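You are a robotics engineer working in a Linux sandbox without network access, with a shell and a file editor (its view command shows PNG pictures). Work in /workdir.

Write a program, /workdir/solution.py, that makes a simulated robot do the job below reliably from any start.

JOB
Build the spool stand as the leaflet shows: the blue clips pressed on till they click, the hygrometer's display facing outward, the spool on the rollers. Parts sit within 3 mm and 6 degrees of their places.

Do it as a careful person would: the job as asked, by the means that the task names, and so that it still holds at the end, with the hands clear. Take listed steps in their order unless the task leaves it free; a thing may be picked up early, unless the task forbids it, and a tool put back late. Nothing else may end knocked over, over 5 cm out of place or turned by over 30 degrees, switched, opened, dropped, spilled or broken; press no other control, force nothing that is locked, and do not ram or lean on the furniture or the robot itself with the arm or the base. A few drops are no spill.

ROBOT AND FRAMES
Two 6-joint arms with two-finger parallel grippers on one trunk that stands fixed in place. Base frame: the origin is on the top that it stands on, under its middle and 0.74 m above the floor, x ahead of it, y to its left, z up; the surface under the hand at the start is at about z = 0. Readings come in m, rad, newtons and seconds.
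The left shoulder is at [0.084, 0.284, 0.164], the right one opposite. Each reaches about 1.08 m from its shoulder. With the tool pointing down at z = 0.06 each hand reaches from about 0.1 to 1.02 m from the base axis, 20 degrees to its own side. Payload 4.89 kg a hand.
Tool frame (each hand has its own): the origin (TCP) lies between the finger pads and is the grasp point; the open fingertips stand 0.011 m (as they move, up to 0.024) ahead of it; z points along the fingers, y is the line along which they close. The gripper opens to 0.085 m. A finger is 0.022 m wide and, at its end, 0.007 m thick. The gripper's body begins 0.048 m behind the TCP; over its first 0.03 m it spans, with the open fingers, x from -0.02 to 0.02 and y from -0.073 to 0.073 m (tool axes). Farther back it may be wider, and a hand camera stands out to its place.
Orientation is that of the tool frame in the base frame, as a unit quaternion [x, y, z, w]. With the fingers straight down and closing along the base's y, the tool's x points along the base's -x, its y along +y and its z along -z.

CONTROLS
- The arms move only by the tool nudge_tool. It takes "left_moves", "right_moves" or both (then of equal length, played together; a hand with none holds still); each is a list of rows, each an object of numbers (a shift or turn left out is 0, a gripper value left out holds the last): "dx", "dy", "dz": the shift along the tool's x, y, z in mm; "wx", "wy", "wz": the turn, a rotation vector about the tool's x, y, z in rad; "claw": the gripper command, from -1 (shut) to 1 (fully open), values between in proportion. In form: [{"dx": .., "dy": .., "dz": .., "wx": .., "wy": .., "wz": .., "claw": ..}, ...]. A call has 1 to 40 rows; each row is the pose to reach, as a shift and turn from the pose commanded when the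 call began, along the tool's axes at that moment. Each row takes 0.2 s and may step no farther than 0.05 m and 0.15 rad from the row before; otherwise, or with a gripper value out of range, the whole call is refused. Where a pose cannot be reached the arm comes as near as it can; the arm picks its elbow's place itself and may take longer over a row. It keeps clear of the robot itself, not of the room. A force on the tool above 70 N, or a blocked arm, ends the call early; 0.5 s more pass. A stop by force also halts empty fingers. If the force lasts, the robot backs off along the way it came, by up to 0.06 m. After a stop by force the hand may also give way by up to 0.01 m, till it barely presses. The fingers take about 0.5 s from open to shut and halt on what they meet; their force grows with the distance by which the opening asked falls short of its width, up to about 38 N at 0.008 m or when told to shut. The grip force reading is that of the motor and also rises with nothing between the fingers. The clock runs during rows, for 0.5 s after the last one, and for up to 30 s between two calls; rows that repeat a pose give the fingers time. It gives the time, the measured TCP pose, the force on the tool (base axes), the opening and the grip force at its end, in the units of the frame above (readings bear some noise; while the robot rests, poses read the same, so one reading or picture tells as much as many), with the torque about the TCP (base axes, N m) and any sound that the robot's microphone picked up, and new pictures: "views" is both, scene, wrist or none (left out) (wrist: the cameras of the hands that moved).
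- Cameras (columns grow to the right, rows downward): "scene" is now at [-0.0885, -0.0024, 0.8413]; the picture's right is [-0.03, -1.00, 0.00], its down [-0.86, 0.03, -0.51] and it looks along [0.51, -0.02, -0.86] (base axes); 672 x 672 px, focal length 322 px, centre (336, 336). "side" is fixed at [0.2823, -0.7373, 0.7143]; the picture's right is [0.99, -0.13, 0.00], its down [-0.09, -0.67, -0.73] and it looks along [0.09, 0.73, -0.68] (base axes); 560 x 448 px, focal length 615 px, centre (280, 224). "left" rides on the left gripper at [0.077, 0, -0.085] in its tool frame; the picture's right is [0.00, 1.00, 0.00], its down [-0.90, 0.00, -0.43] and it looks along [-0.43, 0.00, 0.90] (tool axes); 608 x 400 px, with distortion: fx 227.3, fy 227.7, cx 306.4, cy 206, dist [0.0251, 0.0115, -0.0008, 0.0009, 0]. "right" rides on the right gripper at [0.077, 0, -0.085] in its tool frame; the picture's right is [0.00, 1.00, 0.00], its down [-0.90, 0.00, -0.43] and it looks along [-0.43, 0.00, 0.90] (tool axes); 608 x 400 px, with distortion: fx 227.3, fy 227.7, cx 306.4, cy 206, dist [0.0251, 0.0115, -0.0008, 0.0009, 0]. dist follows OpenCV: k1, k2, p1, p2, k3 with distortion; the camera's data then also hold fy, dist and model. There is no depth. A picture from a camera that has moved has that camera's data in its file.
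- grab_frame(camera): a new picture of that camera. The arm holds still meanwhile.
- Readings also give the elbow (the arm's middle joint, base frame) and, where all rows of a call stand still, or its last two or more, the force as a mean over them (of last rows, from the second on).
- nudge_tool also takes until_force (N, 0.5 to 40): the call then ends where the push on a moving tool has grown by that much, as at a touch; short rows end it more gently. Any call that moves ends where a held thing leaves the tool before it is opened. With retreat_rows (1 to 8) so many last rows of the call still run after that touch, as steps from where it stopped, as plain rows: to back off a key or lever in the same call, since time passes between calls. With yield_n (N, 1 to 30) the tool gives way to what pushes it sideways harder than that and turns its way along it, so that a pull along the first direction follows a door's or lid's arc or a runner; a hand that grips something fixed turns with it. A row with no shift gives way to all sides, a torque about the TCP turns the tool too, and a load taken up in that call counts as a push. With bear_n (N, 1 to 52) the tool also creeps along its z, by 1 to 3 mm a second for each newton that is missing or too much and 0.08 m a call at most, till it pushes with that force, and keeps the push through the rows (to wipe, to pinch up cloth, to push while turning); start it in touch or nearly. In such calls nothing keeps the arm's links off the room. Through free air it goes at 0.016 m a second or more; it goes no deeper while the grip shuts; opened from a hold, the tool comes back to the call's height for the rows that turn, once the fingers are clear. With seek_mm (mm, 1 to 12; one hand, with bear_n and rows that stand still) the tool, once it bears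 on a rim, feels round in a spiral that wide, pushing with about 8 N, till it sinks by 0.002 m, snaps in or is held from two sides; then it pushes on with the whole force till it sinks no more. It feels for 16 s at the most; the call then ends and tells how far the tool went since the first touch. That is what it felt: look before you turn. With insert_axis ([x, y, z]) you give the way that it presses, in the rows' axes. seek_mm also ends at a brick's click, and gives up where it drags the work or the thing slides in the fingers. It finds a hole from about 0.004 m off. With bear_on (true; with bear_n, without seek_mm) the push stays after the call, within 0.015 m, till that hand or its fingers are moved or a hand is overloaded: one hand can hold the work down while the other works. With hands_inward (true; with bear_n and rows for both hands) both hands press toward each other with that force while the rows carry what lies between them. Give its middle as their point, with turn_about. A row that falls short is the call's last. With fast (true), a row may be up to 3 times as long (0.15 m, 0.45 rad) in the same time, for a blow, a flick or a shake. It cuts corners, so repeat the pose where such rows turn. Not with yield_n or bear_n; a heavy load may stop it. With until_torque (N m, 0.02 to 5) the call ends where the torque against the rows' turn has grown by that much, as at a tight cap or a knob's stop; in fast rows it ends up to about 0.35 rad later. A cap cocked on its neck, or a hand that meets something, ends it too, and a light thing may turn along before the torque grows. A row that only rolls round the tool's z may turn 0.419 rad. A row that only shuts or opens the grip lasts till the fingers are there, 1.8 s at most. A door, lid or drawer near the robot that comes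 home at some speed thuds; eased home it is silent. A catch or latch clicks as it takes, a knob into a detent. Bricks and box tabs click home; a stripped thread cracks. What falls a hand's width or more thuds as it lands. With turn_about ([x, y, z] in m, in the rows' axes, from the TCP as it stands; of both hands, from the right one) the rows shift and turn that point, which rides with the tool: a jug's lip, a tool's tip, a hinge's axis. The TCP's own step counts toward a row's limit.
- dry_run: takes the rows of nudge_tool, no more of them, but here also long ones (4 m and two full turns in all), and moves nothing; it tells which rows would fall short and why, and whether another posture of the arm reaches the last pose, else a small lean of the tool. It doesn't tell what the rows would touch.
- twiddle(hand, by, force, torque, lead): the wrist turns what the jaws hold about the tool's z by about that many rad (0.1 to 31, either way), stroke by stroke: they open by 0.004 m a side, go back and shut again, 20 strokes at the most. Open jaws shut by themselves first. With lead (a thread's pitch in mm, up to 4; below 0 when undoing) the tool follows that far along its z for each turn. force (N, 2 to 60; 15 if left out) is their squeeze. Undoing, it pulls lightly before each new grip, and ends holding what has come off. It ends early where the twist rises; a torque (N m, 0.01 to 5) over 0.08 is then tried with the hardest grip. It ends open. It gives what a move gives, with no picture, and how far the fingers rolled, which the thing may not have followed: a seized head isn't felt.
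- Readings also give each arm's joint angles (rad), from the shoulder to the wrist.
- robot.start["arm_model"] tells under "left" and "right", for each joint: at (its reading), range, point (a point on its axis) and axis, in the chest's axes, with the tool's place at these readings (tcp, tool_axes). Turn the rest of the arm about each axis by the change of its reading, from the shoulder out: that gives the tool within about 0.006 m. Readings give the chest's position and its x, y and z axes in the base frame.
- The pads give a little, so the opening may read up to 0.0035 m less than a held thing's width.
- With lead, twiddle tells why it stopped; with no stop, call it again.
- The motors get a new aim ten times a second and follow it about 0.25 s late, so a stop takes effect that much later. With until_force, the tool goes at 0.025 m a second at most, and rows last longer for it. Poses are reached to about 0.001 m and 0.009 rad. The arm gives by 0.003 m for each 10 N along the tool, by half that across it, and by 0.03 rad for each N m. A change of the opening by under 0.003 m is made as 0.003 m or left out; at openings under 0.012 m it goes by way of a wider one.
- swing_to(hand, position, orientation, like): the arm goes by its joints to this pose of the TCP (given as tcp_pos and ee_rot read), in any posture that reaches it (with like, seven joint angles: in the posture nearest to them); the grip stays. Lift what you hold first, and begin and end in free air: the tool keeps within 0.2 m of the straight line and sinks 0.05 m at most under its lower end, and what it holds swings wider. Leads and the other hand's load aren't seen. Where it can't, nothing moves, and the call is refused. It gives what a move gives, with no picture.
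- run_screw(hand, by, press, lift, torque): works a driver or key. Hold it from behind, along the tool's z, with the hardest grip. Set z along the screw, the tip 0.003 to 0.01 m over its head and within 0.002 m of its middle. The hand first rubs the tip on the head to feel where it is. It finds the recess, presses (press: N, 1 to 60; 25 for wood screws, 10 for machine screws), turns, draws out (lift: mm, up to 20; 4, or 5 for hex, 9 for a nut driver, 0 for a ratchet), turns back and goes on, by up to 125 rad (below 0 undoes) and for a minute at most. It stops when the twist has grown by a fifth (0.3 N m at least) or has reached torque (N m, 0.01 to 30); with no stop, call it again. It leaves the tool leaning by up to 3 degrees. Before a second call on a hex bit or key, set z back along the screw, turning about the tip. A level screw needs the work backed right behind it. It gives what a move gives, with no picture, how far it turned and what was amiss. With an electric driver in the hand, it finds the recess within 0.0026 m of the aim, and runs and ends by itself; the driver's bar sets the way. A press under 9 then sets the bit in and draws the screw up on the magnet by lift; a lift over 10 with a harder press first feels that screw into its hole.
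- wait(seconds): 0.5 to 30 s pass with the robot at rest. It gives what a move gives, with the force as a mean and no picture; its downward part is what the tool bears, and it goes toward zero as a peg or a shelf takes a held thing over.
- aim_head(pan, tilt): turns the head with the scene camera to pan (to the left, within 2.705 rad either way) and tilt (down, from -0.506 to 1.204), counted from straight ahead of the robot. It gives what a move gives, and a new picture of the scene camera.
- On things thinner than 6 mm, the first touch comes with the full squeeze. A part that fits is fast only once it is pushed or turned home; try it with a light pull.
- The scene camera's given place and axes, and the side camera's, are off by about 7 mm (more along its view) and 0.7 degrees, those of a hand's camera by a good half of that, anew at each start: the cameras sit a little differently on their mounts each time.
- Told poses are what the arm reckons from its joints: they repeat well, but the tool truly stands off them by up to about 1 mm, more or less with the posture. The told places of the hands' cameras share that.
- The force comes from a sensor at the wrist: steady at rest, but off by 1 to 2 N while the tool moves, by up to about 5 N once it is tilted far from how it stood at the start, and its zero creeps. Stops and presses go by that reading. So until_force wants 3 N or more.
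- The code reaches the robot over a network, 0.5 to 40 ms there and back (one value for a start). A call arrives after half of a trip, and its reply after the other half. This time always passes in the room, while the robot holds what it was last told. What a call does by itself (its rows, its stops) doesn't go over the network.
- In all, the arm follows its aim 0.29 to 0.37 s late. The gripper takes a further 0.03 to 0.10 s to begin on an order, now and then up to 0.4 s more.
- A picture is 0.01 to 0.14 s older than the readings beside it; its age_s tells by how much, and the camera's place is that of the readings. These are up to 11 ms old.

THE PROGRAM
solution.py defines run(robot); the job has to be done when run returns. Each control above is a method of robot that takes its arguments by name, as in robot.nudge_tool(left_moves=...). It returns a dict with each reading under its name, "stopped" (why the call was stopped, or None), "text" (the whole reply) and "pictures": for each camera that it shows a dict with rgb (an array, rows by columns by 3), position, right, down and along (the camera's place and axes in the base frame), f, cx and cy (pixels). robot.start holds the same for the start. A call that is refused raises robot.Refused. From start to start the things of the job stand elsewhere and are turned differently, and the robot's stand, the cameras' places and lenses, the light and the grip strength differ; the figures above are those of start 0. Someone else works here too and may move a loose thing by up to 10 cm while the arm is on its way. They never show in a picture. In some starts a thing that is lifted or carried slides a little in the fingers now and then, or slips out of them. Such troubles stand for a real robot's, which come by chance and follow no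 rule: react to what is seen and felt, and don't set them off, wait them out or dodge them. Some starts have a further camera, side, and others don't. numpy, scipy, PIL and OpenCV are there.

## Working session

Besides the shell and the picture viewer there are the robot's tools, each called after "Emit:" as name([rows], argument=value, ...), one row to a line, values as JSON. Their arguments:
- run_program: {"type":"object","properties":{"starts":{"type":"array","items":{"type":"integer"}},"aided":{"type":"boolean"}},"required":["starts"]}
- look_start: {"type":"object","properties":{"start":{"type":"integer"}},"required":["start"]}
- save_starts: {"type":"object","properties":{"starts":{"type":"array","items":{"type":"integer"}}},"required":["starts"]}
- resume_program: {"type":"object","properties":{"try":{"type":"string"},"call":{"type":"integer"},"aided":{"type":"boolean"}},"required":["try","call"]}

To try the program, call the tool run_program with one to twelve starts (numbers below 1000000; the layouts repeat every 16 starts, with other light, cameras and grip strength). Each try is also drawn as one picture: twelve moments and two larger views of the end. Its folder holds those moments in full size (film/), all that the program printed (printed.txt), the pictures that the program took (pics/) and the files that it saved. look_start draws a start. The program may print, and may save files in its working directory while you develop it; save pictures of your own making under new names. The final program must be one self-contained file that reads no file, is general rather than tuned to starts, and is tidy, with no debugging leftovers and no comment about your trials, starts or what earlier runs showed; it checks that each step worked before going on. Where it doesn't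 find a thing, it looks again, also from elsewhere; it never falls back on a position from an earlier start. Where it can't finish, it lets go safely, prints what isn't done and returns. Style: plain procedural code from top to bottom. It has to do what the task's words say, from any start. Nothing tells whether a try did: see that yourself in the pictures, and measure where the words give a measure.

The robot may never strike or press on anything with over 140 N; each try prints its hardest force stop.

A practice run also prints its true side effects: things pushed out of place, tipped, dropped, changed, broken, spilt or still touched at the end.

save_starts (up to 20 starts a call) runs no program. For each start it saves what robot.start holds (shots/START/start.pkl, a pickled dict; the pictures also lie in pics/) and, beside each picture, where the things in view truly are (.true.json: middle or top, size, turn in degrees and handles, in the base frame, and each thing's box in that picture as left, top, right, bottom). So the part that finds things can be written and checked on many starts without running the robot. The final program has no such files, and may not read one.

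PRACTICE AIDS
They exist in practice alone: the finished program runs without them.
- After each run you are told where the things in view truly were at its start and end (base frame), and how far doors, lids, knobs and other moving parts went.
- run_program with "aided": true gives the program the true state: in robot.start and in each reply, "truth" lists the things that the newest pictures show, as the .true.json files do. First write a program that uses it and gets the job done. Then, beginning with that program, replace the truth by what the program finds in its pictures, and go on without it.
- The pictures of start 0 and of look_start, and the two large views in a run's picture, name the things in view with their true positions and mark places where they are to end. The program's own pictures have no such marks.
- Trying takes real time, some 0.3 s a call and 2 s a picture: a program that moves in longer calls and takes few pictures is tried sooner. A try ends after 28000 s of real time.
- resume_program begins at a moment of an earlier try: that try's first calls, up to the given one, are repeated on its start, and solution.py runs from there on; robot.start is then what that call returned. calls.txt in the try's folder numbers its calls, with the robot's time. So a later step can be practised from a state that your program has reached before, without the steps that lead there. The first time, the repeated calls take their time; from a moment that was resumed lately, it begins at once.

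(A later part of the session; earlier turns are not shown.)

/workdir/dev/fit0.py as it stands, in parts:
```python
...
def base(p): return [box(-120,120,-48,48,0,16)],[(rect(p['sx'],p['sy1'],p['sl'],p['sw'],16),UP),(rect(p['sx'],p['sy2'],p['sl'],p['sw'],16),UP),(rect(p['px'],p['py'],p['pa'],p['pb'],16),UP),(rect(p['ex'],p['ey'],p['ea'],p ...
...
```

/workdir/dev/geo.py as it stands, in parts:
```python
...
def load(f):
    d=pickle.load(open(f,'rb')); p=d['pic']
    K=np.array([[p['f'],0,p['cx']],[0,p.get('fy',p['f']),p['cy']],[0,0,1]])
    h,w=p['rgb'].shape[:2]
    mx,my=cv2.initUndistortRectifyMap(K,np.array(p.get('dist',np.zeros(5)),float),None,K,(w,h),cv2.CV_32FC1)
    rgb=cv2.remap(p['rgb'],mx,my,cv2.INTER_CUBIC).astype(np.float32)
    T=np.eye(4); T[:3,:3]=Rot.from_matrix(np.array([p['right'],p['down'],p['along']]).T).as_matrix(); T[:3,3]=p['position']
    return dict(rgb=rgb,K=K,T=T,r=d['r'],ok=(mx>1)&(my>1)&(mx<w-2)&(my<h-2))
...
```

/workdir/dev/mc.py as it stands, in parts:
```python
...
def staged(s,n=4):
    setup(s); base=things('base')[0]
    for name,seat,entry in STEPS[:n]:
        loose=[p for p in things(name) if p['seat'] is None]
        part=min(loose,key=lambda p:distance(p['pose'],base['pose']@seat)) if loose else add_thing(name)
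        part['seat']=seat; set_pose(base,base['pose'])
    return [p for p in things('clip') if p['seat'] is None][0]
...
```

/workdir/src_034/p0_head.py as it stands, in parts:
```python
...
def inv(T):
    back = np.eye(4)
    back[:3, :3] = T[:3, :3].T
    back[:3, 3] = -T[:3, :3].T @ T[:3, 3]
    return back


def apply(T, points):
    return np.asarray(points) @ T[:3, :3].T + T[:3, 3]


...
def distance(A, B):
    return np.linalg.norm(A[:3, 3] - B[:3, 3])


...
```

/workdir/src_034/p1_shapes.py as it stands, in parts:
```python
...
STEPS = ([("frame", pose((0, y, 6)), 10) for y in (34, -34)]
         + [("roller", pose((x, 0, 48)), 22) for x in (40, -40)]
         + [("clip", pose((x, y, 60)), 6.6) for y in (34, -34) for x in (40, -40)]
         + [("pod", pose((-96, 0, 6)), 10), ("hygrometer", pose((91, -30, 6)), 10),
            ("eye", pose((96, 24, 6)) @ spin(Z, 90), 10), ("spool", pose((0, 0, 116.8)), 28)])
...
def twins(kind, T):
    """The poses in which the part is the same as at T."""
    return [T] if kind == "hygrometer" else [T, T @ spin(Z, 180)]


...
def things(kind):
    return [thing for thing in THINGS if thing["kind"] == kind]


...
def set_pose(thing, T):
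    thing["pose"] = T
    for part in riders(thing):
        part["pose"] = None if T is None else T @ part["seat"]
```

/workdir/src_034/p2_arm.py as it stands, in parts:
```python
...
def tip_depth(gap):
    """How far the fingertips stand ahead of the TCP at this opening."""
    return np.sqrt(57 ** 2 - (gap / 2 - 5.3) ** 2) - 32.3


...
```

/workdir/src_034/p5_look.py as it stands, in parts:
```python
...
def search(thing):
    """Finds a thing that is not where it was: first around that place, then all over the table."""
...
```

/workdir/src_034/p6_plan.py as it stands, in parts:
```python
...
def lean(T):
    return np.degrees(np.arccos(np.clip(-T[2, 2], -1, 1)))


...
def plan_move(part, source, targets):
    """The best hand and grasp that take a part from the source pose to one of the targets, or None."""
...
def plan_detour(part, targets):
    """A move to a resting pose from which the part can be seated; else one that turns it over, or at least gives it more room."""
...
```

Emit:
run_program(starts=[42,43,44,46,47,48,49,50,51,52,56,77])

```text
start 42: the program ran to its end; ended at 901 s after 490 calls; force stops 0; side effects: none; picture: runs/034_start42/film.png
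truly, at the start (base frame, m): stand base middle [0.27, -0.11, 0.008], turned -168.0 degrees; orange side frame middle [0.389, 0.245, 0.033], turned -94.0 degrees; white roller middle [0.321, 0.289, 0.026], turned -94.0 degrees; orange side frame middle [0.435, 0.242, 0.033], turned -94.0 degrees; white roller middle [0.316, 0.209, 0.026], turned -94.0 degrees; green desiccant pod middle [0.204, -0.243, 0.022], turned 44.0 degrees; black hygrometer middle [0.2, -0.365, 0.019], turned 161.0 degrees; yellow filament eye middle [0.319, -0.325, 0.04], turned -61.0 degrees; small sample spool middle [0.429, -0.281, 0.084], turned -111.0 degrees; blue axle clip middle [0.283, 0.083, 0.006], turned 156.0 degrees; blue axle clip middle [0.349, 0.078, 0.006], turned 96.0 degrees; blue axle clip middle [0.196, 0.027, 0.006], turned 66.0 degrees; blue axle clip middle [0.471, 0.102, 0.006], turned 125.0 degrees; leaflet middle [0.643, 0.002, 0.133], turned -89.0 degrees; spool rest middle [0.429, -0.279, 0.01], turned -111.0 degrees; parts board middle [0.337, 0.249, 0.009], turned -94.0 degrees
truly, at the end (base frame, m): stand base middle [0.271, -0.11, 0.008], turned -168.0 degrees; orange side frame middle [0.278, -0.143, 0.033], turned -168.0 degrees; orange side frame middle [0.264, -0.076, 0.033], turned -168.0 degrees; white roller middle [0.232, -0.118, 0.048], turned -168.0 degrees; green desiccant pod middle [0.365, -0.09, 0.028], turned 12.0 degrees; black hygrometer middle [0.176, -0.099, 0.025], turned -168.0 degrees; yellow filament eye middle [0.182, -0.153, 0.04], turned 12.0 degrees; small sample spool middle [0.271, -0.109, 0.116], turned 12.0 degrees; blue axle clip middle [0.225, -0.084, 0.063], turned 12.0 degrees; blue axle clip middle [0.317, -0.135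, 0.063], turned 13.0 degrees; blue axle clip middle [0.239, -0.151, 0.063], turned 11.0 degrees; blue axle clip middle [0.303, -0.068, 0.063], turned 12.0 degrees; new hot end middle [0.338, 1.02, 0.029], turned -90.0 degrees; spare part rest middle [0.34, 1.02, 0.011], turned -90.0 degrees
The spool stand is built.

start 43: the program ran to its end; ended at 1010 s after 544 calls; force stops 0; side effects: none; picture: runs/034_start43/film.png
truly, at the start (base frame, m): stand base middle [0.249, -0.104, 0.008], turned -19.0 degrees; orange side frame middle [0.425, 0.232, 0.033], turned -90.0 degrees; white roller middle [0.355, 0.271, 0.026], turned -90.0 degrees; orange side frame middle [0.471, 0.232, 0.033], turned -90.0 degrees; white roller middle [0.355, 0.191, 0.026], turned -90.0 degrees; green desiccant pod middle [0.194, 0.071, 0.022], turned 20.0 degrees; black hygrometer middle [0.312, -0.246, 0.019], turned 41.0 degrees; yellow filament eye middle [0.214, -0.385, 0.04], turned -59.0 degrees; small sample spool middle [0.467, -0.334, 0.084], turned -81.0 degrees; blue axle clip middle [0.072, 0.061, 0.006], turned 103.0 degrees; blue axle clip middle [0.447, 0.055, 0.006], turned -13.0 degrees; blue axle clip middle [0.237, 0.159, 0.006], turned -89.0 degrees; blue axle clip middle [0.62, 0.173, 0.006], turned -103.0 degrees; leaflet middle [0.643, -0.077, 0.133], turned -90.0 degrees; spool rest middle [0.467, -0.332, 0.01], turned -81.0 degrees; parts board middle [0.373, 0.232, 0.009], turned -90.0 degrees
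truly, at the end (base frame, m): stand base middle [0.249, -0.104, 0.008], turned -19.0 degrees; orange side frame middle [0.26, -0.071, 0.033], turned 161.0 degrees; white roller middle [0.211, -0.091, 0.048], turned 161.0 degrees; orange side frame middle [0.238, -0.136, 0.033], turned 161.0 degrees; white roller middle [0.287, -0.116, 0.048], turned 161.0 degrees; green desiccant pod middle [0.158, -0.073, 0.028], turned -19.0 degrees; black hygrometer middle [0.325, -0.161, 0.025], turned -19.0 degrees; yellow filament eye middle [0.348, -0.112, 0.04], turned -19.0 degrees; small sample spool middle [0.249, -0.104, 0.116], turned -19.0 degrees; blue axle clip middle [0.222, -0.058, 0.063], turned -19.0 degrees; blue axle clip middle [0.298, -0.084, 0.063], turned -19.0 degrees; blue axle clip middle [0.276, -0.149, 0.063], turned -17.0 degrees; blue axle clip middle [0.2, -0.123, 0.063], turned -18.0 degrees
Trying again: the clip has slid in the fingers
Trying again: the clip has slid in the fingers
Trying again: the clip left the fingers
The spool stand is built.

start 44: the program ran to its end; ended at 887 s after 461 calls; force stops 0; side effects: none; picture: runs/034_start44/film.png
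truly, at the start (base frame, m): stand base middle [0.426, -0.017, 0.008], turned -81.0 degrees; orange side frame middle [0.438, 0.238, 0.033], turned -88.0 degrees; white roller middle [0.367, 0.275, 0.026], turned -88.0 degrees; orange side frame middle [0.484, 0.239, 0.033], turned -88.0 degrees; white roller middle [0.369, 0.195, 0.026], turned -88.0 degrees; green desiccant pod middle [0.417, -0.403, 0.022], turned 134.0 degrees; black hygrometer middle [0.236, -0.131, 0.019], turned -78.0 degrees; yellow filament eye middle [0.232, -0.313, 0.04], turned -129.0 degrees; small sample spool middle [0.453, -0.244, 0.084], turned -111.0 degrees; blue axle clip middle [0.306, 0.391, 0.006], turned -104.0 degrees; blue axle clip middle [0.318, 0.043, 0.006], turned -85.0 degrees; blue axle clip middle [0.196, 0.107, 0.006], turned 14.0 degrees; blue axle clip middle [0.237, -0.051, 0.006], turned -160.0 degrees; leaflet middle [0.641, 0.084, 0.133], turned -84.0 degrees; parts board middle [0.386, 0.236, 0.009], turned -88.0 degrees; spool rest middle [0.454, -0.242, 0.01], turned -111.0 degrees
truly, at the end (base frame, m): stand base middle [0.427, -0.017, 0.008], turned -81.0 degrees; orange side frame middle [0.46, -0.012, 0.033], turned -81.0 degrees; white roller middle [0.42, 0.023, 0.048], turned -80.0 degrees; orange side frame middle [0.393, -0.023, 0.033], turned -81.0 degrees; white roller middle [0.433, -0.057, 0.048], turned -81.0 degrees; green desiccant pod middle [0.411, 0.077, 0.028], turned -81.0 degrees; black hygrometer middle [0.412, -0.112, 0.025], turned -81.0 degrees; yellow filament eye middle [0.466, -0.108, 0.04], turned -81.0 degrees; small sample spool middle [0.427, -0.017, 0.116], turned -80.0 degrees; blue axle clip middle [0.387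, 0.017, 0.063], turned -81.0 degrees; blue axle clip middle [0.467, -0.051, 0.063], turned 99.0 degrees; blue axle clip middle [0.4, -0.062, 0.063], turned 99.0 degrees; blue axle clip middle [0.454, 0.028, 0.063], turned 99.0 degrees
The spool stand is built.

start 46: the program ran to its end; ended at 1188 s after 631 calls; force stops 0; side effects: none; picture: runs/034_start46/film.png
truly, at the start (base frame, m): stand base middle [0.373, -0.072, 0.008], turned -106.0 degrees; orange side frame middle [0.358, 0.222, 0.033], turned -94.0 degrees; white roller middle [0.29, 0.266, 0.026], turned -94.0 degrees; orange side frame middle [0.404, 0.219, 0.033], turned -94.0 degrees; white roller middle [0.285, 0.186, 0.026], turned -94.0 degrees; green desiccant pod middle [0.238, -0.159, 0.022], turned 101.0 degrees; black hygrometer middle [0.34, -0.49, 0.019], turned 158.0 degrees; yellow filament eye middle [0.207, -0.349, 0.04], turned -102.0 degrees; small sample spool middle [0.454, -0.32, 0.084], turned -69.0 degrees; blue axle clip middle [0.152, -0.069, 0.006], turned 30.0 degrees; blue axle clip middle [0.327, 0.384, 0.006], turned -129.0 degrees; blue axle clip middle [0.211, 0.038, 0.006], turned 11.0 degrees; blue axle clip middle [0.16, -0.136, 0.006], turned -21.0 degrees; leaflet middle [0.64, -0.013, 0.133], turned -97.0 degrees; spool rest middle [0.453, -0.318, 0.01], turned -69.0 degrees; guide rest middle [0.207, -0.349, 0.007], turned -102.0 degrees
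truly, at the end (base frame, m): stand base middle [0.373, -0.072, 0.008], turned -106.0 degrees; orange side frame middle [0.341, -0.063, 0.033], turned -106.0 degrees; white roller middle [0.384, -0.033, 0.048], turned -106.0 degrees; orange side frame middle [0.406, -0.082, 0.033], turned -106.0 degrees; white roller middle [0.361, -0.111, 0.048], turned -106.0 degrees; green desiccant pod middle [0.4, 0.02, 0.028], turned 74.0 degrees; black hygrometer middle [0.318, -0.151, 0.025], turned -106.0 degrees; yellow filament eye middle [0.369, -0.171, 0.04], turned -106.0 degrees; small sample spool middle [0.372, -0.072, 0.116], turned -106.0 degrees; blue axle clip middle [0.417, -0.044, 0.063], turned 72.0 degrees; blue axle clip middle [0.329, -0.101, 0.063], turned 73.0 degrees; blue axle clip middle [0.395, -0.12, 0.063], turned 73.0 degrees; blue axle clip middle [0.352, -0.024, 0.063], turned -106.0 degrees
Trying again: the clip does not go into its place
Trying again: the clip left the fingers
The spool stand is built.

start 47: the program ran to its end; ended at 1113 s after 590 calls; force stops 0; side effects: none; picture: runs/034_start47/film.png
truly, at the start (base frame, m): stand base middle [0.401, -0.032, 0.008], turned -126.0 degrees; orange side frame middle [0.426, 0.313, 0.033], turned -82.0 degrees; white roller middle [0.351, 0.342, 0.026], turned -82.0 degrees; orange side frame middle [0.471, 0.32, 0.033], turned -82.0 degrees; white roller middle [0.363, 0.262, 0.026], turned -82.0 degrees; green desiccant pod middle [0.189, -0.123, 0.022], turned -120.0 degrees; black hygrometer middle [0.222, -0.066, 0.019], turned -14.0 degrees; yellow filament eye middle [0.236, -0.362, 0.04], turned -94.0 degrees; small sample spool middle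 [0.404, -0.278, 0.084], turned -91.0 degrees; blue axle clip middle [0.395, 0.125, 0.006], turned -60.0 degrees; blue axle clip middle [0.195, 0.435, 0.006], turned -102.0 degrees; blue axle clip middle [0.225, 0.126, 0.006], turned 71.0 degrees; blue axle clip middle [0.258, 0.044, 0.006], turned -18.0 degrees; leaflet middle [0.641, 0.01, 0.133], turned -87.0 degrees; spool rest middle [0.404, -0.276, 0.01], turned -91.0 degrees; parts board middle [0.374, 0.306, 0.009], turned -82.0 degrees
truly, at the end (base frame, m): stand base middle [0.401, -0.032, 0.008], turned -126.0 degrees; orange side frame middle [0.429, -0.051, 0.033], turned -126.0 degrees; white roller middle [0.425, 0.001, 0.048], turned -126.0 degrees; orange side frame middle [0.374, -0.011, 0.033], turned -126.0 degrees; white roller middle [0.377, -0.064, 0.048], turned -126.0 degrees; green desiccant pod middle [0.457, 0.046, 0.028], turned -126.0 degrees; black hygrometer middle [0.323, -0.087, 0.025], turned -126.0 degrees; yellow filament eye middle [0.364, -0.123, 0.04], turned 54.0 degrees; small sample spool middle [0.401, -0.031, 0.116], turned -126.0 degrees; blue axle clip middle [0.452, -0.019, 0.063], turned -126.0 degrees; blue axle clip middle [0.397, 0.021, 0.063], turned 54.0 degrees; blue axle clip middle [0.35, -0.044, 0.063], turned -126.0 degrees; blue axle clip middle [0.405, -0.084, 0.063], turned -126.0 degrees
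Trying again: the clip left the fingers
Trying again: the clip left the fingers
The spool stand is built.

start 48: the program ran to its end; ended at 596 s after 321 calls; force stops 0; side effects: none; picture: runs/034_start48/film.png
truly, at the start (base frame, m): stand base middle [0.436, -0.056, 0.008], turned 91.0 degrees; orange side frame middle [0.417, 0.205, 0.033], turned -90.0 degrees; white roller middle [0.347, 0.244, 0.026], turned -90.0 degrees; orange side frame middle [0.463, 0.205, 0.033], turned -90.0 degrees; white roller middle [0.347, 0.164, 0.026], turned -90.0 degrees; green desiccant pod middle [0.289, -0.233, 0.022], turned -89.0 degrees; black hygrometer middle [0.484, -0.219, 0.019], turned -113.0 degrees; yellow filament eye middle [0.194, -0.305, 0.04], turned -119.0 degrees; small sample spool middle [0.432, -0.335, 0.084], turned -93.0 degrees; blue axle clip middle [0.297, 0.396, 0.006], turned 85.0 degrees; blue axle clip middle [0.398, 0.372, 0.006], turned -22.0 degrees; blue axle clip middle [0.261, -0.023, 0.006], turned 116.0 degrees; blue axle clip middle [0.526, 0.273, 0.006], turned -144.0 degrees; leaflet middle [0.645, 0.014, 0.133], turned -88.0 degrees; spool rest middle [0.433, -0.333, 0.01], turned -93.0 degrees; parts board middle [0.365, 0.205, 0.009], turned -90.0 degrees
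truly, at the end (base frame, m): stand base middle [0.436, -0.056, 0.008], turned 91.0 degrees; orange side frame middle [0.402, -0.057, 0.033], turned -89.0 degrees; white roller middle [0.347, 0.244, 0.026], turned -90.0 degrees; orange side frame middle [0.513, 0.037, 0.004], turned -84.0 degrees; white roller middle [0.347, 0.164, 0.026], turned -90.0 degrees; green desiccant pod middle [0.289, -0.233, 0.022], turned -89.0 degrees; black hygrometer middle [0.484, -0.219, 0.019], turned -113.0 degrees; yellow filament eye middle [0.194, -0.305, 0.04], turned -119.0 degrees; small sample spool middle [0.432, -0.335, 0.084], turned -93.0 degrees; blue axle clip middle [0.297, 0.396, 0.006], turned 85.0 degrees; blue axle clip middle [0.398, 0.372, 0.006], turned -22.0 degrees; blue axle clip middle [0.261, -0.023, 0.006], turned 116.0 degrees; blue axle clip middle [0.526, 0.273, 0.006], turned -144.0 degrees
Trying again: the frame left the fingers
Trying again: the frame cannot be grasped where it lies
Trying again: the frame cannot be grasped where it lies
Trying again: the frame cannot be grasped where it lies
Trying again: the frame cannot be grasped where it lies
Trying again: the frame cannot be grasped where it lies
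Trying again: the frame cannot be grasped where it lies
Trying again: the frame cannot be grasped where it lies
Trying again: the frame cannot be grasped where it lies
Trying again: the frame cannot be grasped where it lies
Trying again: the frame cannot be grasped where it lies
Trying again: the frame cannot be grasped where it lies
Trying again: the frame cannot be grasped where it lies
Trying again: the frame cannot be grasped where it lies
Trying again: the frame cannot be grasped where it lies
Trying again: the frame cannot be grasped where it lies
Trying again: the frame cannot be grasped where it lies
Trying again: the frame cannot be grasped where it lies
Trying again: the frame cannot be grasped where it lies
Trying again: the frame cannot be grasped where it lies
Trying again: the frame cannot be grasped where it lies
Trying again: the frame cannot be grasped where it lies
Trying again: the frame cannot be grasped where it lies
Trying again: the frame cannot be grasped where it lies
Trying again: the frame cannot be grasped where it lies
Trying again: the frame cannot be grasped where it lies
Trying again: the frame cannot be grasped where it lies
Trying again: the frame cannot be grasped where it lies
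Trying again: the frame cannot be grasped where it lies
Trying again: the frame cannot be grasped where it lies
Trying again: the frame cannot be grasped where it lies
Not done: frame, roller, roller, clip, clip, clip, clip, pod, hygrometer, eye, spool

start 49: the program ran to its end; ended at 862 s after 464 calls; force stops 0; side effects: none; picture: runs/034_start49/film.png
truly, at the start (base frame, m): stand base middle [0.398, -0.025, 0.008], turned -153.0 degrees; orange side frame middle [0.417, 0.205, 0.033], turned -90.0 degrees; white roller middle [0.347, 0.244, 0.026], turned -90.0 degrees; orange side frame middle [0.463, 0.205, 0.033], turned -90.0 degrees; white roller middle [0.347, 0.164, 0.026], turned -90.0 degrees; green desiccant pod middle [0.195, -0.49, 0.022], turned -13.0 degrees; black hygrometer middle [0.123, -0.115, 0.019], turned -154.0 degrees; yellow filament eye middle [0.28, -0.394, 0.04], turned -113.0 degrees; small sample spool middle [0.351, -0.229, 0.084], turned -96.0 degrees; blue axle clip middle [0.5, 0.301, 0.006], turned 84.0 degrees; blue axle clip middle [0.208, -0.034, 0.006], turned -98.0 degrees; blue axle clip middle [0.183, 0.226, 0.006], turned 74.0 degrees; blue axle clip middle [0.141, -0.052, 0.006], turned -178.0 degrees; leaflet middle [0.658, -0.031, 0.133], turned -90.0 degrees; spool rest middle [0.351, -0.227, 0.01], turned -96.0 degrees; parts board middle [0.365, 0.205, 0.009], turned -90.0 degrees
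truly, at the end (base frame, m): stand base middle [0.398, -0.025, 0.008], turned -153.0 degrees; orange side frame middle [0.414, -0.055, 0.033], turned -153.0 degrees; white roller middle [0.435, -0.006, 0.048], turned -153.0 degrees; orange side frame middle [0.383, 0.006, 0.033], turned -153.0 degrees; white roller middle [0.362, -0.042, 0.048], turned -153.0 degrees; green desiccant pod middle [0.484, 0.018, 0.028], turned 26.0 degrees; black hygrometer middle [0.303, -0.039, 0.025], turned -153.0 degrees; yellow filament eye middle [0.323, -0.089, 0.04], turned -154.0 degrees; small sample spool middle [0.398, -0.024, 0.116], turned -153.0 degrees; blue axle clip middle [0.419, 0.024, 0.063], turned 26.0 degrees; blue axle clip middle [0.378, -0.073, 0.063], turned 27.0 degrees; blue axle clip middle [0.347, -0.012, 0.063], turned 26.0 degrees; blue axle clip middle [0.449, -0.037, 0.063], turned -153.0 degrees; new hot end middle [0.338, 0.97, 0.029], turned -90.0 degrees; spare part rest middle [0.34, 0.97, 0.011], turned -90.0 degrees
The spool stand is built.

start 50: the program ran to its end; ended at 1528 s after 584 calls; force stops 0; side effects: none; picture: runs/034_start50/film.png
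truly, at the start (base frame, m): stand base middle [0.253, -0.057, 0.008], turned 164.0 degrees; orange side frame middle [0.421, 0.152, 0.033], turned -91.0 degrees; white roller middle [0.352, 0.192, 0.026], turned -91.0 degrees; orange side frame middle [0.467, 0.151, 0.033], turned -91.0 degrees; white roller middle [0.35, 0.112, 0.026], turned -91.0 degrees; green desiccant pod middle [0.317, -0.217, 0.022], turned -108.0 degrees; black hygrometer middle [0.153, -0.18, 0.019], turned 58.0 degrees; yellow filament eye middle [0.244, -0.388, 0.04], turned -108.0 degrees; small sample spool middle [0.422, -0.35, 0.084], turned -98.0 degrees; blue axle clip middle [0.093, 0.054, 0.006], turned 114.0 degrees; blue axle clip middle [0.424, 0.288, 0.006], turned -142.0 degrees; blue axle clip middle [0.195, 0.261, 0.006], turned -54.0 degrees; blue axle clip middle [0.19, 0.081, 0.006], turned 33.0 degrees; leaflet middle [0.617, 0.005, 0.133], turned -88.0 degrees; parts board middle [0.369, 0.153, 0.009], turned -91.0 degrees; spool rest middle [0.422, -0.348, 0.01], turned -98.0 degrees
truly, at the end (base frame, m): stand base middle [0.253, -0.057, 0.008], turned 164.0 degrees; orange side frame middle [0.244, -0.09, 0.033], turned 164.0 degrees; white roller middle [0.292, -0.069, 0.048], turned 164.0 degrees; orange side frame middle [0.262, -0.025, 0.033], turned 164.0 degrees; white roller middle [0.215, -0.048, 0.048], turned 164.0 degrees; green desiccant pod middle [0.317, -0.217, 0.022], turned -108.0 degrees; black hygrometer middle [0.153, -0.18, 0.019], turned 58.0 degrees; yellow filament eye middle [0.244, -0.388, 0.04], turned -108.0 degrees; small sample spool middle [0.422, -0.35, 0.084], turned -98.0 degrees; blue axle clip middle [0.282, -0.101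, 0.063], turned -15.0 degrees; blue axle clip middle [0.424, 0.288, 0.006], turned -142.0 degrees; blue axle clip middle [0.273, -0.084, 0.027], turned -100.0 degrees; blue axle clip middle [0.205, -0.08, 0.063], turned 164.0 degrees
Trying again: the clip left the fingers
Trying again: the clip has slid in the fingers
Trying again: the clip left the fingers
Trying again: the clip cannot be grasped where it lies
Trying again: the clip cannot be grasped where it lies
Trying again: the clip cannot be grasped where it lies
Trying again: the clip cannot be grasped where it lies
Trying again: the clip cannot be grasped where it lies
Trying again: the clip cannot be grasped where it lies
Trying again: the clip cannot be grasped where it lies
Trying again: the clip cannot be grasped where it lies
Trying again: the clip cannot be grasped where it lies
Trying again: the clip cannot be grasped where it lies
Trying again: the clip cannot be grasped where it lies
Trying again: the clip cannot be grasped where it lies
Trying again: the clip cannot be grasped where it lies
Trying again: the clip cannot be grasped where it lies
Trying again: the clip cannot be grasped where it lies
Trying again: the clip cannot be grasped where it lies
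Trying again: the clip cannot be grasped where it lies
Trying again: the clip cannot be grasped where it lies
Trying again: the clip cannot be grasped where it lies
Trying again: the clip cannot be grasped where it lies
Trying again: the clip cannot be grasped where it lies
Trying again: the clip cannot be grasped where it lies
Trying again: the clip cannot be grasped where it lies
Not done: clip, clip, pod, hygrometer, eye, spool

start 51: the program ran to its end; ended at 809 s after 452 calls; force stops 0; side effects: none; picture: runs/034_start51/film.png
truly, at the start (base frame, m): stand base middle [0.341, 0.009, 0.008], turned -85.0 degrees; orange side frame middle [0.417, 0.255, 0.033], turned -90.0 degrees; white roller middle [0.347, 0.294, 0.026], turned -90.0 degrees; orange side frame middle [0.463, 0.255, 0.033], turned -90.0 degrees; white roller middle [0.347, 0.214, 0.026], turned -90.0 degrees; green desiccant pod middle [0.229, -0.101, 0.022], turned 121.0 degrees; black hygrometer middle [0.274, -0.334, 0.019], turned 146.0 degrees; yellow filament eye middle [0.333, -0.248, 0.04], turned -108.0 degrees; small sample spool middle [0.45, -0.285, 0.084], turned -124.0 degrees; blue axle clip middle [0.18, 0.131, 0.006], turned -33.0 degrees; blue axle clip middle [0.561, 0.255, 0.006], turned -74.0 degrees; blue axle clip middle [0.248, 0.06, 0.006], turned -82.0 degrees; blue axle clip middle [0.471, 0.05, 0.006], turned 7.0 degrees; leaflet middle [0.637, -0.035, 0.133], turned -92.0 degrees; spool rest middle [0.451, -0.284, 0.01], turned -124.0 degrees; guide rest middle [0.333, -0.248, 0.007], turned -108.0 degrees
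truly, at the end (base frame, m): stand base middle [0.341, 0.009, 0.008], turned -85.0 degrees; orange side frame middle [0.375, 0.012, 0.033], turned -85.0 degrees; white roller middle [0.338, 0.05, 0.048], turned -85.0 degrees; orange side frame middle [0.308, 0.007, 0.033], turned -85.0 degrees; white roller middle [0.345, -0.031, 0.048], turned -85.0 degrees; green desiccant pod middle [0.334, 0.105, 0.028], turned 95.0 degrees; black hygrometer middle [0.319, -0.084, 0.025], turned -85.0 degrees; yellow filament eye middle [0.373, -0.084, 0.04], turned -85.0 degrees; small sample spool middle [0.341, 0.009, 0.116], turned -85.0 degrees; blue axle clip middle [0.311, -0.033, 0.063], turned -85.0 degrees; blue axle clip middle [0.304, 0.046, 0.063], turned -85.0 degrees; blue axle clip middle [0.372, 0.052, 0.063], turned -85.0 degrees; blue axle clip middle [0.378, -0.028, 0.063], turned -86.0 degrees
The spool stand is built.

start 52: the program ran to its end; ended at 996 s after 521 calls; force stops 0; side effects: none; picture: runs/034_start52/film.png
truly, at the start (base frame, m): stand base middle [0.359, -0.039, 0.008], turned 179.0 degrees; orange side frame middle [0.391, 0.193, 0.033], turned -88.0 degrees; white roller middle [0.32, 0.229, 0.026], turned -88.0 degrees; orange side frame middle [0.437, 0.195, 0.033], turned -88.0 degrees; white roller middle [0.323, 0.149, 0.026], turned -88.0 degrees; green desiccant pod middle [0.255, -0.261, 0.022], turned 64.0 degrees; black hygrometer middle [0.264, -0.14, 0.019], turned -178.0 degrees; yellow filament eye middle [0.274, -0.445, 0.04], turned -94.0 degrees; small sample spool middle [0.427, -0.359, 0.084], turned -70.0 degrees; blue axle clip middle [0.232, 0.044, 0.006], turned 58.0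 degrees; blue axle clip middle [0.111, 0.095, 0.006], turned 73.0 degrees; blue axle clip middle [0.109, 0.035, 0.006], turned 59.0 degrees; blue axle clip middle [0.427, 0.349, 0.006], turned -134.0 degrees; leaflet middle [0.627, -0.109, 0.133], turned -98.0 degrees; spool rest middle [0.427, -0.358, 0.01], turned -70.0 degrees; parts board middle [0.34, 0.19, 0.009], turned -88.0 degrees
truly, at the end (base frame, m): stand base middle [0.359, -0.039, 0.008], turned 179.0 degrees; orange side frame middle [0.359, -0.073, 0.033], turned 179.0 degrees; white roller middle [0.4, -0.04, 0.048], turned 179.0 degrees; orange side frame middle [0.36, -0.005, 0.033], turned 179.0 degrees; white roller middle [0.319, -0.038, 0.048], turned 179.0 degrees; green desiccant pod middle [0.455, -0.04, 0.028], turned 0.0 degrees; black hygrometer middle [0.269, -0.008, 0.025], turned 179.0 degrees; yellow filament eye middle [0.263, -0.062, 0.04], turned 0.0 degrees; small sample spool middle [0.359, -0.039, 0.116], turned -1.0 degrees; blue axle clip middle [0.319, -0.073, 0.063], turned -1.0 degrees; blue axle clip middle [0.32, -0.005, 0.063], turned 179.0 degrees; blue axle clip middle [0.399, -0.074, 0.063], turned -1.0 degrees; blue axle clip middle [0.4, -0.006, 0.063], turned -1.0 degrees
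Trying again: the clip has slid in the fingers
The spool stand is built.

start 56: the program ran to its end; ended at 1060 s after 552 calls; force stops 0; side effects: none; picture: runs/034_start56/film.png
truly, at the start (base frame, m): stand base middle [0.361, -0.083, 0.008], turned -147.0 degrees; orange side frame middle [0.388, 0.213, 0.033], turned -91.0 degrees; white roller middle [0.318, 0.253, 0.026], turned -91.0 degrees; orange side frame middle [0.434, 0.212, 0.033], turned -91.0 degrees; white roller middle [0.317, 0.173, 0.026], turned -91.0 degrees; green desiccant pod middle [0.262, -0.309, 0.022], turned -153.0 degrees; black hygrometer middle [0.424, -0.437, 0.019], turned 9.0 degrees; yellow filament eye middle [0.234, -0.46, 0.04], turned -69.0 degrees; small sample spool middle [0.446, -0.315, 0.084], turned -79.0 degrees; blue axle clip middle [0.513, 0.146, 0.006], turned 16.0 degrees; blue axle clip middle [0.139, 0.142, 0.006], turned 117.0 degrees; blue axle clip middle [0.282, 0.368, 0.006], turned -111.0 degrees; blue axle clip middle [0.148, -0.03, 0.006], turned -38.0 degrees; spool rest middle [0.445, -0.313, 0.01], turned -79.0 degrees; leaflet middle [0.639, -0.099, 0.133], turned -91.0 degrees; parts board middle [0.336, 0.214, 0.009], turned -91.0 degrees
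truly, at the end (base frame, m): stand base middle [0.36, -0.082, 0.008], turned -147.0 degrees; orange side frame middle [0.379, -0.111, 0.033], turned -147.0 degrees; white roller middle [0.395, -0.061, 0.048], turned -148.0 degrees; orange side frame middle [0.342, -0.054, 0.033], turned -147.0 degrees; white roller middle [0.327, -0.105, 0.048], turned -148.0 degrees; green desiccant pod middle [0.441, -0.03, 0.028], turned 33.0 degrees; black hygrometer middle [0.268, -0.106, 0.025], turned -148.0 degrees; yellow filament eye middle [0.292, -0.154, 0.04], turned 33.0 degrees; small sample spool middle [0.36, -0.082, 0.116], turned 33.0 degrees; blue axle clip middle [0.412, -0.089, 0.063], turned 33.0 degrees; blue axle clip middle [0.309, -0.075, 0.063], turned 32.0 degrees; blue axle clip middle [0.376, -0.032, 0.063], turned 33.0 degrees; blue axle clip middle [0.345, -0.133, 0.063], turned -148.0 degrees; guide rest middle [0.234, -0.46, 0.007], turned -69.0 degrees
Trying again: the clip has slid in the fingers
Trying again: the clip left the fingers
The spool stand is built.

start 77: the program ran to its end; ended at 1040 s after 510 calls; force stops 0; side effects: none; picture: runs/034_start77/film.png
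truly, at the start (base frame, m): stand base middle [0.336, -0.035, 0.008], turned -9.0 degrees; orange side frame middle [0.417, 0.205, 0.033], turned -90.0 degrees; white roller middle [0.347, 0.244, 0.026], turned -90.0 degrees; orange side frame middle [0.463, 0.205, 0.033], turned -90.0 degrees; white roller middle [0.347, 0.164, 0.026], turned -90.0 degrees; green desiccant pod middle [0.27, -0.21, 0.022], turned 50.0 degrees; black hygrometer middle [0.131, -0.174, 0.019], turned 66.0 degrees; yellow filament eye middle [0.29, -0.432, 0.04], turned -64.0 degrees; small sample spool middle [0.457, -0.287, 0.084], turned -107.0 degrees; blue axle clip middle [0.326, 0.386, 0.006], turned -161.0 degrees; blue axle clip middle [0.16, 0.04, 0.006], turned -174.0 degrees; blue axle clip middle [0.259, 0.382, 0.006], turned 158.0 degrees; blue axle clip middle [0.338, -0.215, 0.006], turned -97.0 degrees; leaflet middle [0.642, -0.165, 0.133], turned -85.0 degrees; spool rest middle [0.458, -0.285, 0.01], turned -107.0 degrees; guide rest middle [0.29, -0.432, 0.007], turned -64.0 degrees
truly, at the end (base frame, m): stand base middle [0.336, -0.035, 0.008], turned -9.0 degrees; orange side frame middle [0.341, -0.001, 0.033], turned 171.0 degrees; white roller middle [0.296, -0.029, 0.048], turned 171.0 degrees; orange side frame middle [0.33, -0.069, 0.033], turned 171.0 degrees; white roller middle [0.376, -0.042, 0.048], turned 171.0 degrees; green desiccant pod middle [0.241, -0.019, 0.028], turned -9.0 degrees; black hygrometer middle [0.421, -0.079, 0.025], turned -9.0 degrees; yellow filament eye middle [0.435, -0.026, 0.04], turned -9.0 degrees; small sample spool middle [0.336, -0.035, 0.116], turned -9.0 degrees; blue axle clip middle [0.37, -0.075, 0.063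], turned -9.0 degrees; blue axle clip middle [0.381, -0.008, 0.063], turned 170.0 degrees; blue axle clip middle [0.302, 0.005, 0.063], turned 171.0 degrees; blue axle clip middle [0.291, -0.062, 0.063], turned -9.0 degrees
The spool stand is built.
```

```bash
cd /workdir; echo felt:; grep -h "  felt" runs/0[23]*/dev.txt | awk '$3!=0{printf "%s ",$3}'; echo; for f in $(grep -l "clip has slid" runs/02[0-9]*/dev.txt); do echo "== $f"; grep -v "   best" $f | grep -B7 -A9 "clip has slid" | cut -c1-135; done | head -120
```

```text
felt:
12.3 5.7 2.2 5.0 4.3 6.9 1.7 2.2 
== runs/023_start16/dev.txt
231   refit clip [ 528.1  270.7    5.8 -144.    -0.    90. ] 0.83 
233   refit clip [ 527.8  271.     5.8 -143.6   -0.    90. ] 0.86 
235   picked gap 21.8
239   in hand [0.6 0.1 0.5] [-0. -0.  0.] 0.34 
239   refit base [435.3 -56.5  -0.   91.3  -0.   -0. ] 0.83 
241   lower 3.5 7.1 [ 0.5 -0.1]
243   lower 3.5 8.5 [0.1 0.4]
243 TROUBLE the clip has slid in the fingers 0.83
251 inspect base [436.5 -57.    0.   91.3  -0.   -0. ] 
254   in hand [ 0.8 -0.1  0.5] [ 0.  0. -0.] 0.59 
254   refit base [437.7 -56.7   0.   91.3  -0.    0. ] 0.82 
256   lower 3.5 6.2 [-0.1  0.2]
258   lower 3.5 7.7 [0.2 0.5]
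258   felt 0
260   lower 3.5 2.3 [0.5 0.1]
263   seated clip True 0.82 
267   lower 4 0.0 [ 0.4 -0.3]
== runs/023_start18/dev.txt
217   refit clip [ 90.2  52.7   5.7 114.1   0.   90. ] 0.85 
219   refit clip [ 90.2  52.9   5.7 113.9   0.   90. ] 0.89 
221   picked gap 22.0
225   in hand [-0.3  0.1 -0.3] [ 0. -0.  0.] 0.56 
225   refit base [252.6 -57.1   0.  164.4  -0.    0. ] 0.85 
227   lower 3.5 6.1 [-0.6  0.1]
229   lower 3.5 8.3 [ 0.1 -0.2]
229 TROUBLE the clip has slid in the fingers 0.85
237 inspect base [252.2 -57.1  -0.  164.2  -0.    0. ] 
241   in hand [ 2.4 -0.   0.6] [-0. -0.  0.] 0.54 
241   refit base [252.8 -57.1  -0.  164.4   0.    0. ] 0.88 
243   lower 3.5 6.6 [-0.4  0.5]
245   lower 3.5 8.1 [ 0.1 -0.2]
245   felt 0
247   lower 3.5 6.6 [-0.6  0.5]
249   lower 3.5 7.3 [0.4 0.2]
251   lower 3.5 7.4 [0.5 0.2]
== runs/026_start30/dev.txt
359   picked gap 19.5
362   in hand [0.1 0.  0.1] [-0. -0.  0.] 0.25 
362   refit base [ 373.1  -72.7   -0.  -106.1   -0.     0. ] 0.84 
364   lower 3.5 4.7 [-0.1 -0.4]
365   lower 10 4.7 [ 0.2 -0.5]
367   lower 3.5 3.7 [-0.2 -0.3]
368   lower 10 3.6 [-0.  -0.8]
368 TROUBLE the clip has slid in the fingers 0.84
376 inspect base [ 372.9  -72.8   -0.  -106.2    0.    -0. ] 
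380   in hand [-0. -0. -0.] [ 0. -0. -0.] 0.25 
380   refit base [ 373.2  -72.8   -0.  -106.1    0.    -0. ] 0.87 
382   lower 3.5 4.5 [-0.2  0. ]
383   lower 10 4.5 [ 0.  -0.1]
385   lower 3.5 3.8 [ 0.2 -0.5]
386   lower 10 3.8 [ 0.3 -0.5]
386 TROUBLE the clip has slid in the fingers 0.87
394 inspect base [ 373.   -72.8   -0.  -106.2    0.    -0. ] 
398   lower 3.5 0.7 [-0.   0.2]
406 inspect clip [199.1 -18.2  10.9  41.4  90.   42.4] 
406 plan clip ('left', 0, 68, 11.5, 52)
409   refit clip [199.1 -18.3  10.9  43.4  90.   44.3] 0.88 
410 TROUBLE the fingers met something on the way to the clip 0.88
417 inspect clip [199.3 -18.1  10.9 -30.6  90.  -30.3] 
417 plan clip ('right', 0, 70, 11.5, 52)
422   refit clip [199.5 -18.6  10.9 -25.2  90.  -24.6] 0.91 
== runs/026_start32/dev.txt
202   refit clip [258.5 -24.1   5.8 115.4   0.   90. ] 0.85 
204   refit clip [258.8 -23.8   5.7 116.2   0.   90. ] 0.84 
206   picked gap 21.9
209   in hand [ 2.1 -0.   0.5] [-0. -0.  0.] 0.36 
209   refit base [435.6 -55.1   0.   91.2  -0.    0. ] 0.75 
211   lower 3.5 9.1 [-0.4  0.3]
213   lower 3.5 9.6 [-0.1  0. ]
213 TROUBLE the clip has slid in the fingers 0.75
220 inspect base [435.9 -55.3   0.   91.1  -0.    0. ] 
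223   in hand [ 0.2 -0.1  0.1] [ 0.  0. -0.] 0.39 
223   refit base [436.1 -55.1   0.   91.1  -0.    0. ] 0.75 
225   lower 3.5 8.8 [ 0.4 -0.3]
227   lower 3.5 9.2 [0.5 0. ]
227 TROUBLE the clip has slid in the fingers 0.75
234 inspect base [435.9 -55.4  -0.   91.2  -0.   -0. ] 
238   lower 3.5 2.4 [ 0.1 -0.4]
246 inspect clip [ 177.2 -144.3    5.8  135.3   -0.    90. ] 
246 plan clip ('left', 0, 66, 22, 45)
251   refit clip [ 177.2 -144.4    5.8  135.    -0.    90. ] 0.79 
253   refit clip [ 177.1 -144.7    5.8  135.1    0.    90. ] 0.84 
255   picked gap 21.9
258   in hand [-0.2 -0.  -0.2] [ 0.   0.1 -0. ] 0.88 
258   refit base [435.4 -55.1  -0.   91.2   0.   -0. ] 0.85 
== runs/029_start9/dev.txt
910   refit clip [ 340.   437.3    5.8 -179.4   -0.    90. ] 0.79 err [-0.  -1.1 -0.2] y180.0 t90
912   refit clip [ 340.   437.1    6.4 -179.7   -0.    90. ] 0.78 err [-0.  -1.3  0.4] y180.0 t90
914   picked gap 21.8
918   in hand [-0.4 -0.  -0.3] [-0.   0.1  0. ] 0.37 err [-0.1  0.1  1.5] y-34.0 t1
918   refit base [380.8 -45.7   0.  145.9   0.    0. ] 0.84 err [-0.2 -0.7 -0.3] y146.0 t0
920   lower 3.5 6.9 [ 0.1 -0.1]
922   lower 3.5 8.5 [ 0.5 -0. ]
922 TROUBLE the clip has slid in the fingers 0.84
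925   REPLY thud stopped in row 19 (left hand): the held thing left the tool; the commanded pose is now the measured one
925 TROUBLE the clip left the fingers 0.84
945 inspect clip [ 524.5 -126.1    5.8  -95.5    0.   -90. ] err [ 0.1 -1.3 -0.2] y85.0 t90
951 inspect clip [ 524.6 -126.     5.8  -95.5    0.   -90. ] err [ 0.2 -1.2 -0.2] y85.0 t90
951 plan clip None
951 detour ('left', 0, 22, 22, '[337.4 440.    5.8 -90.    0.  -90. ]')
954   refit clip [ 524.6 -126.1    5.8  -95.3    0.   -90. ] 0.89 err [ 0.2 -1.4 -0.2] y85.0 t90
955 TROUBLE the fingers met something on the way to the clip 0.89
962 inspect clip [ 524.7 -126.1    5.7  -95.5    0.   -90. ] err [ 0.3 -1.4 -0.3] y85.0 t90
```

```bash
cd /workdir && cat runs/034_start50/pics/$(ls runs/034_start50/pics | grep json | sed -n 60p); echo; python3 - <<'EOF'
import json,glob,numpy as np
fs=sorted(glob.glob('/workdir/runs/034_start50/pics/*.json'))
out=[]
for f in fs[40:95]:
    d=json.load(open(f)); out.append(f.split('/')[-1][:-5]+str(np.round(np.array(d['position'])*1000).astype(int)).replace('  ',' '))
print(' '.join(out))
EOF
```

```text
{"position": [0.3203, 0.1271, 0.162], "right": [0.8637, -0.5039, 0.0012], "down": [-0.3856, -0.6594, 0.6455], "along": [-0.3245, -0.5579, -0.7639], "f": 227.3, "cx": 306.4, "cy": 206.0, "fy": 227.7, "dist": [0.0251, 0.0115, -0.0008, 0.0009, 0], "model": "radial", "age_s": 0.034}
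195_left[275 114 188] 197_left[275 113 128] 203_left[236 28 197] 209_left[236 28 195] 212_left[259 246 156] 216_left[389 254 180] 220_left[276 192 188] 222_left[277 192 128] 229_left[314  5 198] 234_left[313  5 195] 238_left[242 169 126] 241_left[279 31 125] 245_left[188 88 201] 247_left[189 87 141] 255_left[146 160 213] 258_left[311 150 183] 261_left[191 -57 185] 264_left[338 -4 152] 268_left[368 -53 162] 271_left[320 127 162] 274_left[320 127 162] 277_left[368 -52 163] 282_left[167 115 107] 284_left[167 115 47] 290_left[217 -40 228] 297_left[217 -38 241] 311_left[ 61 -4 147] 315_left[ 94 156 126] 319_left[106 58 201] 321_left[106 58 141] 328_left[320 30 106] 338_left[319 29 122] 351_left[304 322 102] 357_left[196 159 126] 364_right[ 90 188 124] 366_right[ 93 188 65] 372_right[240 43 220] 382_right[ 208 -137 202] 386_right[207 20 202] 396_left[355 413 383] 399_left[343 316 383] 403_left[425 -33 384] 406_left[455 227 384] 411_left[443 176 384] 419_right[ 354 -413 385] 422_right[ 341 -316 384] 426_right[423 33 384] 429_right[ 453 -227 385] 434_right[ 443 -175 385] 442_left[312 407 385] 445_left[261 322 385] 449_left[421  5 385] 452_left[451 265 384] 457_left[365 253 384] 465_right[ 310 -407 385]
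```

```bash
cd /workdir && cat > /tmp/b.py <<'EOF'
import glob,re,collections
c=collections.defaultdict(list)
for f in sorted(glob.glob('runs/02[3-9]*/dev.txt')+glob.glob('runs/03*/dev.txt')):
    n=0
    for l in open(f):
        if 'picked' in l: n=0
        if 'lower 3.5' in l: n+=1
        m=re.search(r'seated (\w+) True',l)
        if m and n: c[m[1]].append(n); n=0
for k,v in c.items(): print(k,len(v),sorted(collections.Counter(v).items()))
EOF
python3 /tmp/b.py; cat > dev/cg.py <<'EOF'
import sys; ARG=sys.argv[1:]; sys.argv=['x']
exec(open('/workdir/dev/mc.py').read())
def desc(g):
    p=apply(inv(g['tool']),g['point']); return round(tip_depth(g['width'])-p[2],1), round(abs(p[0]),1)
for s in map(int,ARG):
    staged(s); base=things('base')[0]; out=[]; t0=time.time()
    for name,seat,entry in STEPS[4:8]:
        loose=[p for p in things(name) if p['seat'] is None]
        if not loose: continue
        part=min(loose,key=lambda p:distance(p['pose'],base['pose']@seat)); homes=[base['pose']@o for o in twins(name,seat)]
        p=plan_move(part,part['pose'],homes); tag=''; src=part['pose']
        if p is None:
            p,src=plan_detour(part,homes); tag='D'; p=p and plan_move(part,src,homes)
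        if p:
            T=inv(base['pose'])@homes[p['index']]@p['grasp']['tool']
            out.append(f"{tag}{p['hand'][0]}{p['park'] or ''}/{p['cost']:.0f}/w{p['grasp']['width']}/{lean(T):.0f}{'out' if -T[1,2]*seat[1,3]>0 else 'in'}/{desc(p['grasp'])[0]},{desc(p['grasp'])[1]}")
        else: out.append('FAIL')
        part['seat']=seat; set_pose(base,base['pose'])
    print(s,round(time.time()-t0),'  '.join(out),flush=True)
EOF
export OMP_NUM_THREADS=1 OPENBLAS_NUM_THREADS=1; (timeout 500 python3 dev/cg.py 0 1 2 3 > /tmp/c1.txt 2>&1 &); timeout 500 python3 dev/cg.py 4 5 6 8 > /tmp/c2.txt 2>&1; while pgrep -f dev/cg.py >/dev/null; do sleep 2; done; cat /tmp/c1.txt /tmp/c2.txt
```

```text
frame 61 [(1, 44), (3, 7), (4, 3), (5, 1), (6, 1), (7, 1), (9, 3), (11, 1)]
roller 62 [(1, 62)]
clip 118 [(1, 88), (3, 8), (4, 7), (5, 4), (6, 3), (7, 1), (8, 2), (10, 1), (12, 1), (13, 1), (16, 1), (25, 1)]
pod 28 [(1, 19), (3, 6), (4, 1), (5, 1), (38, 1)]
hygrometer 28 [(1, 18), (3, 6), (4, 1), (5, 1), (6, 1), (9, 1)]
eye 26 [(1, 9), (3, 3), (4, 2), (5, 2), (6, 1), (7, 1), (8, 2), (11, 1), (13, 1), (16, 1), (22, 1), (25, 1), (26, 1)]
spool 25 [(1, 25)]
0 4 r/68/w22/52out/-3.4,0.0  l/69/w22/45out/1.5,6.0  l/68/w22/52in/-3.4,0.0  l/69/w22/45in/1.5,6.0
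1 5 l/71/w22/60in/-3.4,0.0  r/68/w22/52out/-3.4,0.0  l/68/w22/52out/-3.4,0.0  l/68/w22/52out/-3.4,0.0
2 6 l/71/w22/60in/-3.4,0.0  l/68/w22/52in/-3.4,0.0  r/71/w22/60out/-3.4,0.0  r1/76/w22/52out/-3.4,0.0
3 5 l/70/w22/45out/1.5,6.0  l/68/w22/52out/-3.4,0.0  l/68/w22/52in/-3.4,0.0  r/68/w22/52in/-3.4,0.0
4 18 r/75/w22/60in/-3.4,0.0  l/67/w22/52in/-3.4,0.0  l/67/w22/52out/-3.4,0.0  Dl/69/w22/45out/1.5,6.0
5 25 Dl/71/w22/60in/-3.4,0.0  l/68/w22/52in/-3.4,0.0  Dr/68/w22/52in/-3.4,0.0  Dr/68/w22/52in/-3.4,0.0
6 11 Dr1/75/w22/52out/-3.4,0.0  l/68/w22/52out/-3.4,0.0  r/67/w22/52out/-3.4,0.0  l/67/w22/52out/-3.4,0.0
8 15 l/74/w22/45out/-4.4,0.0  Dl/68/w22/52in/-3.4,0.0  l/68/w22/52out/-3.4,0.0  Dr/68/w22/52in/-3.4,0.0
```

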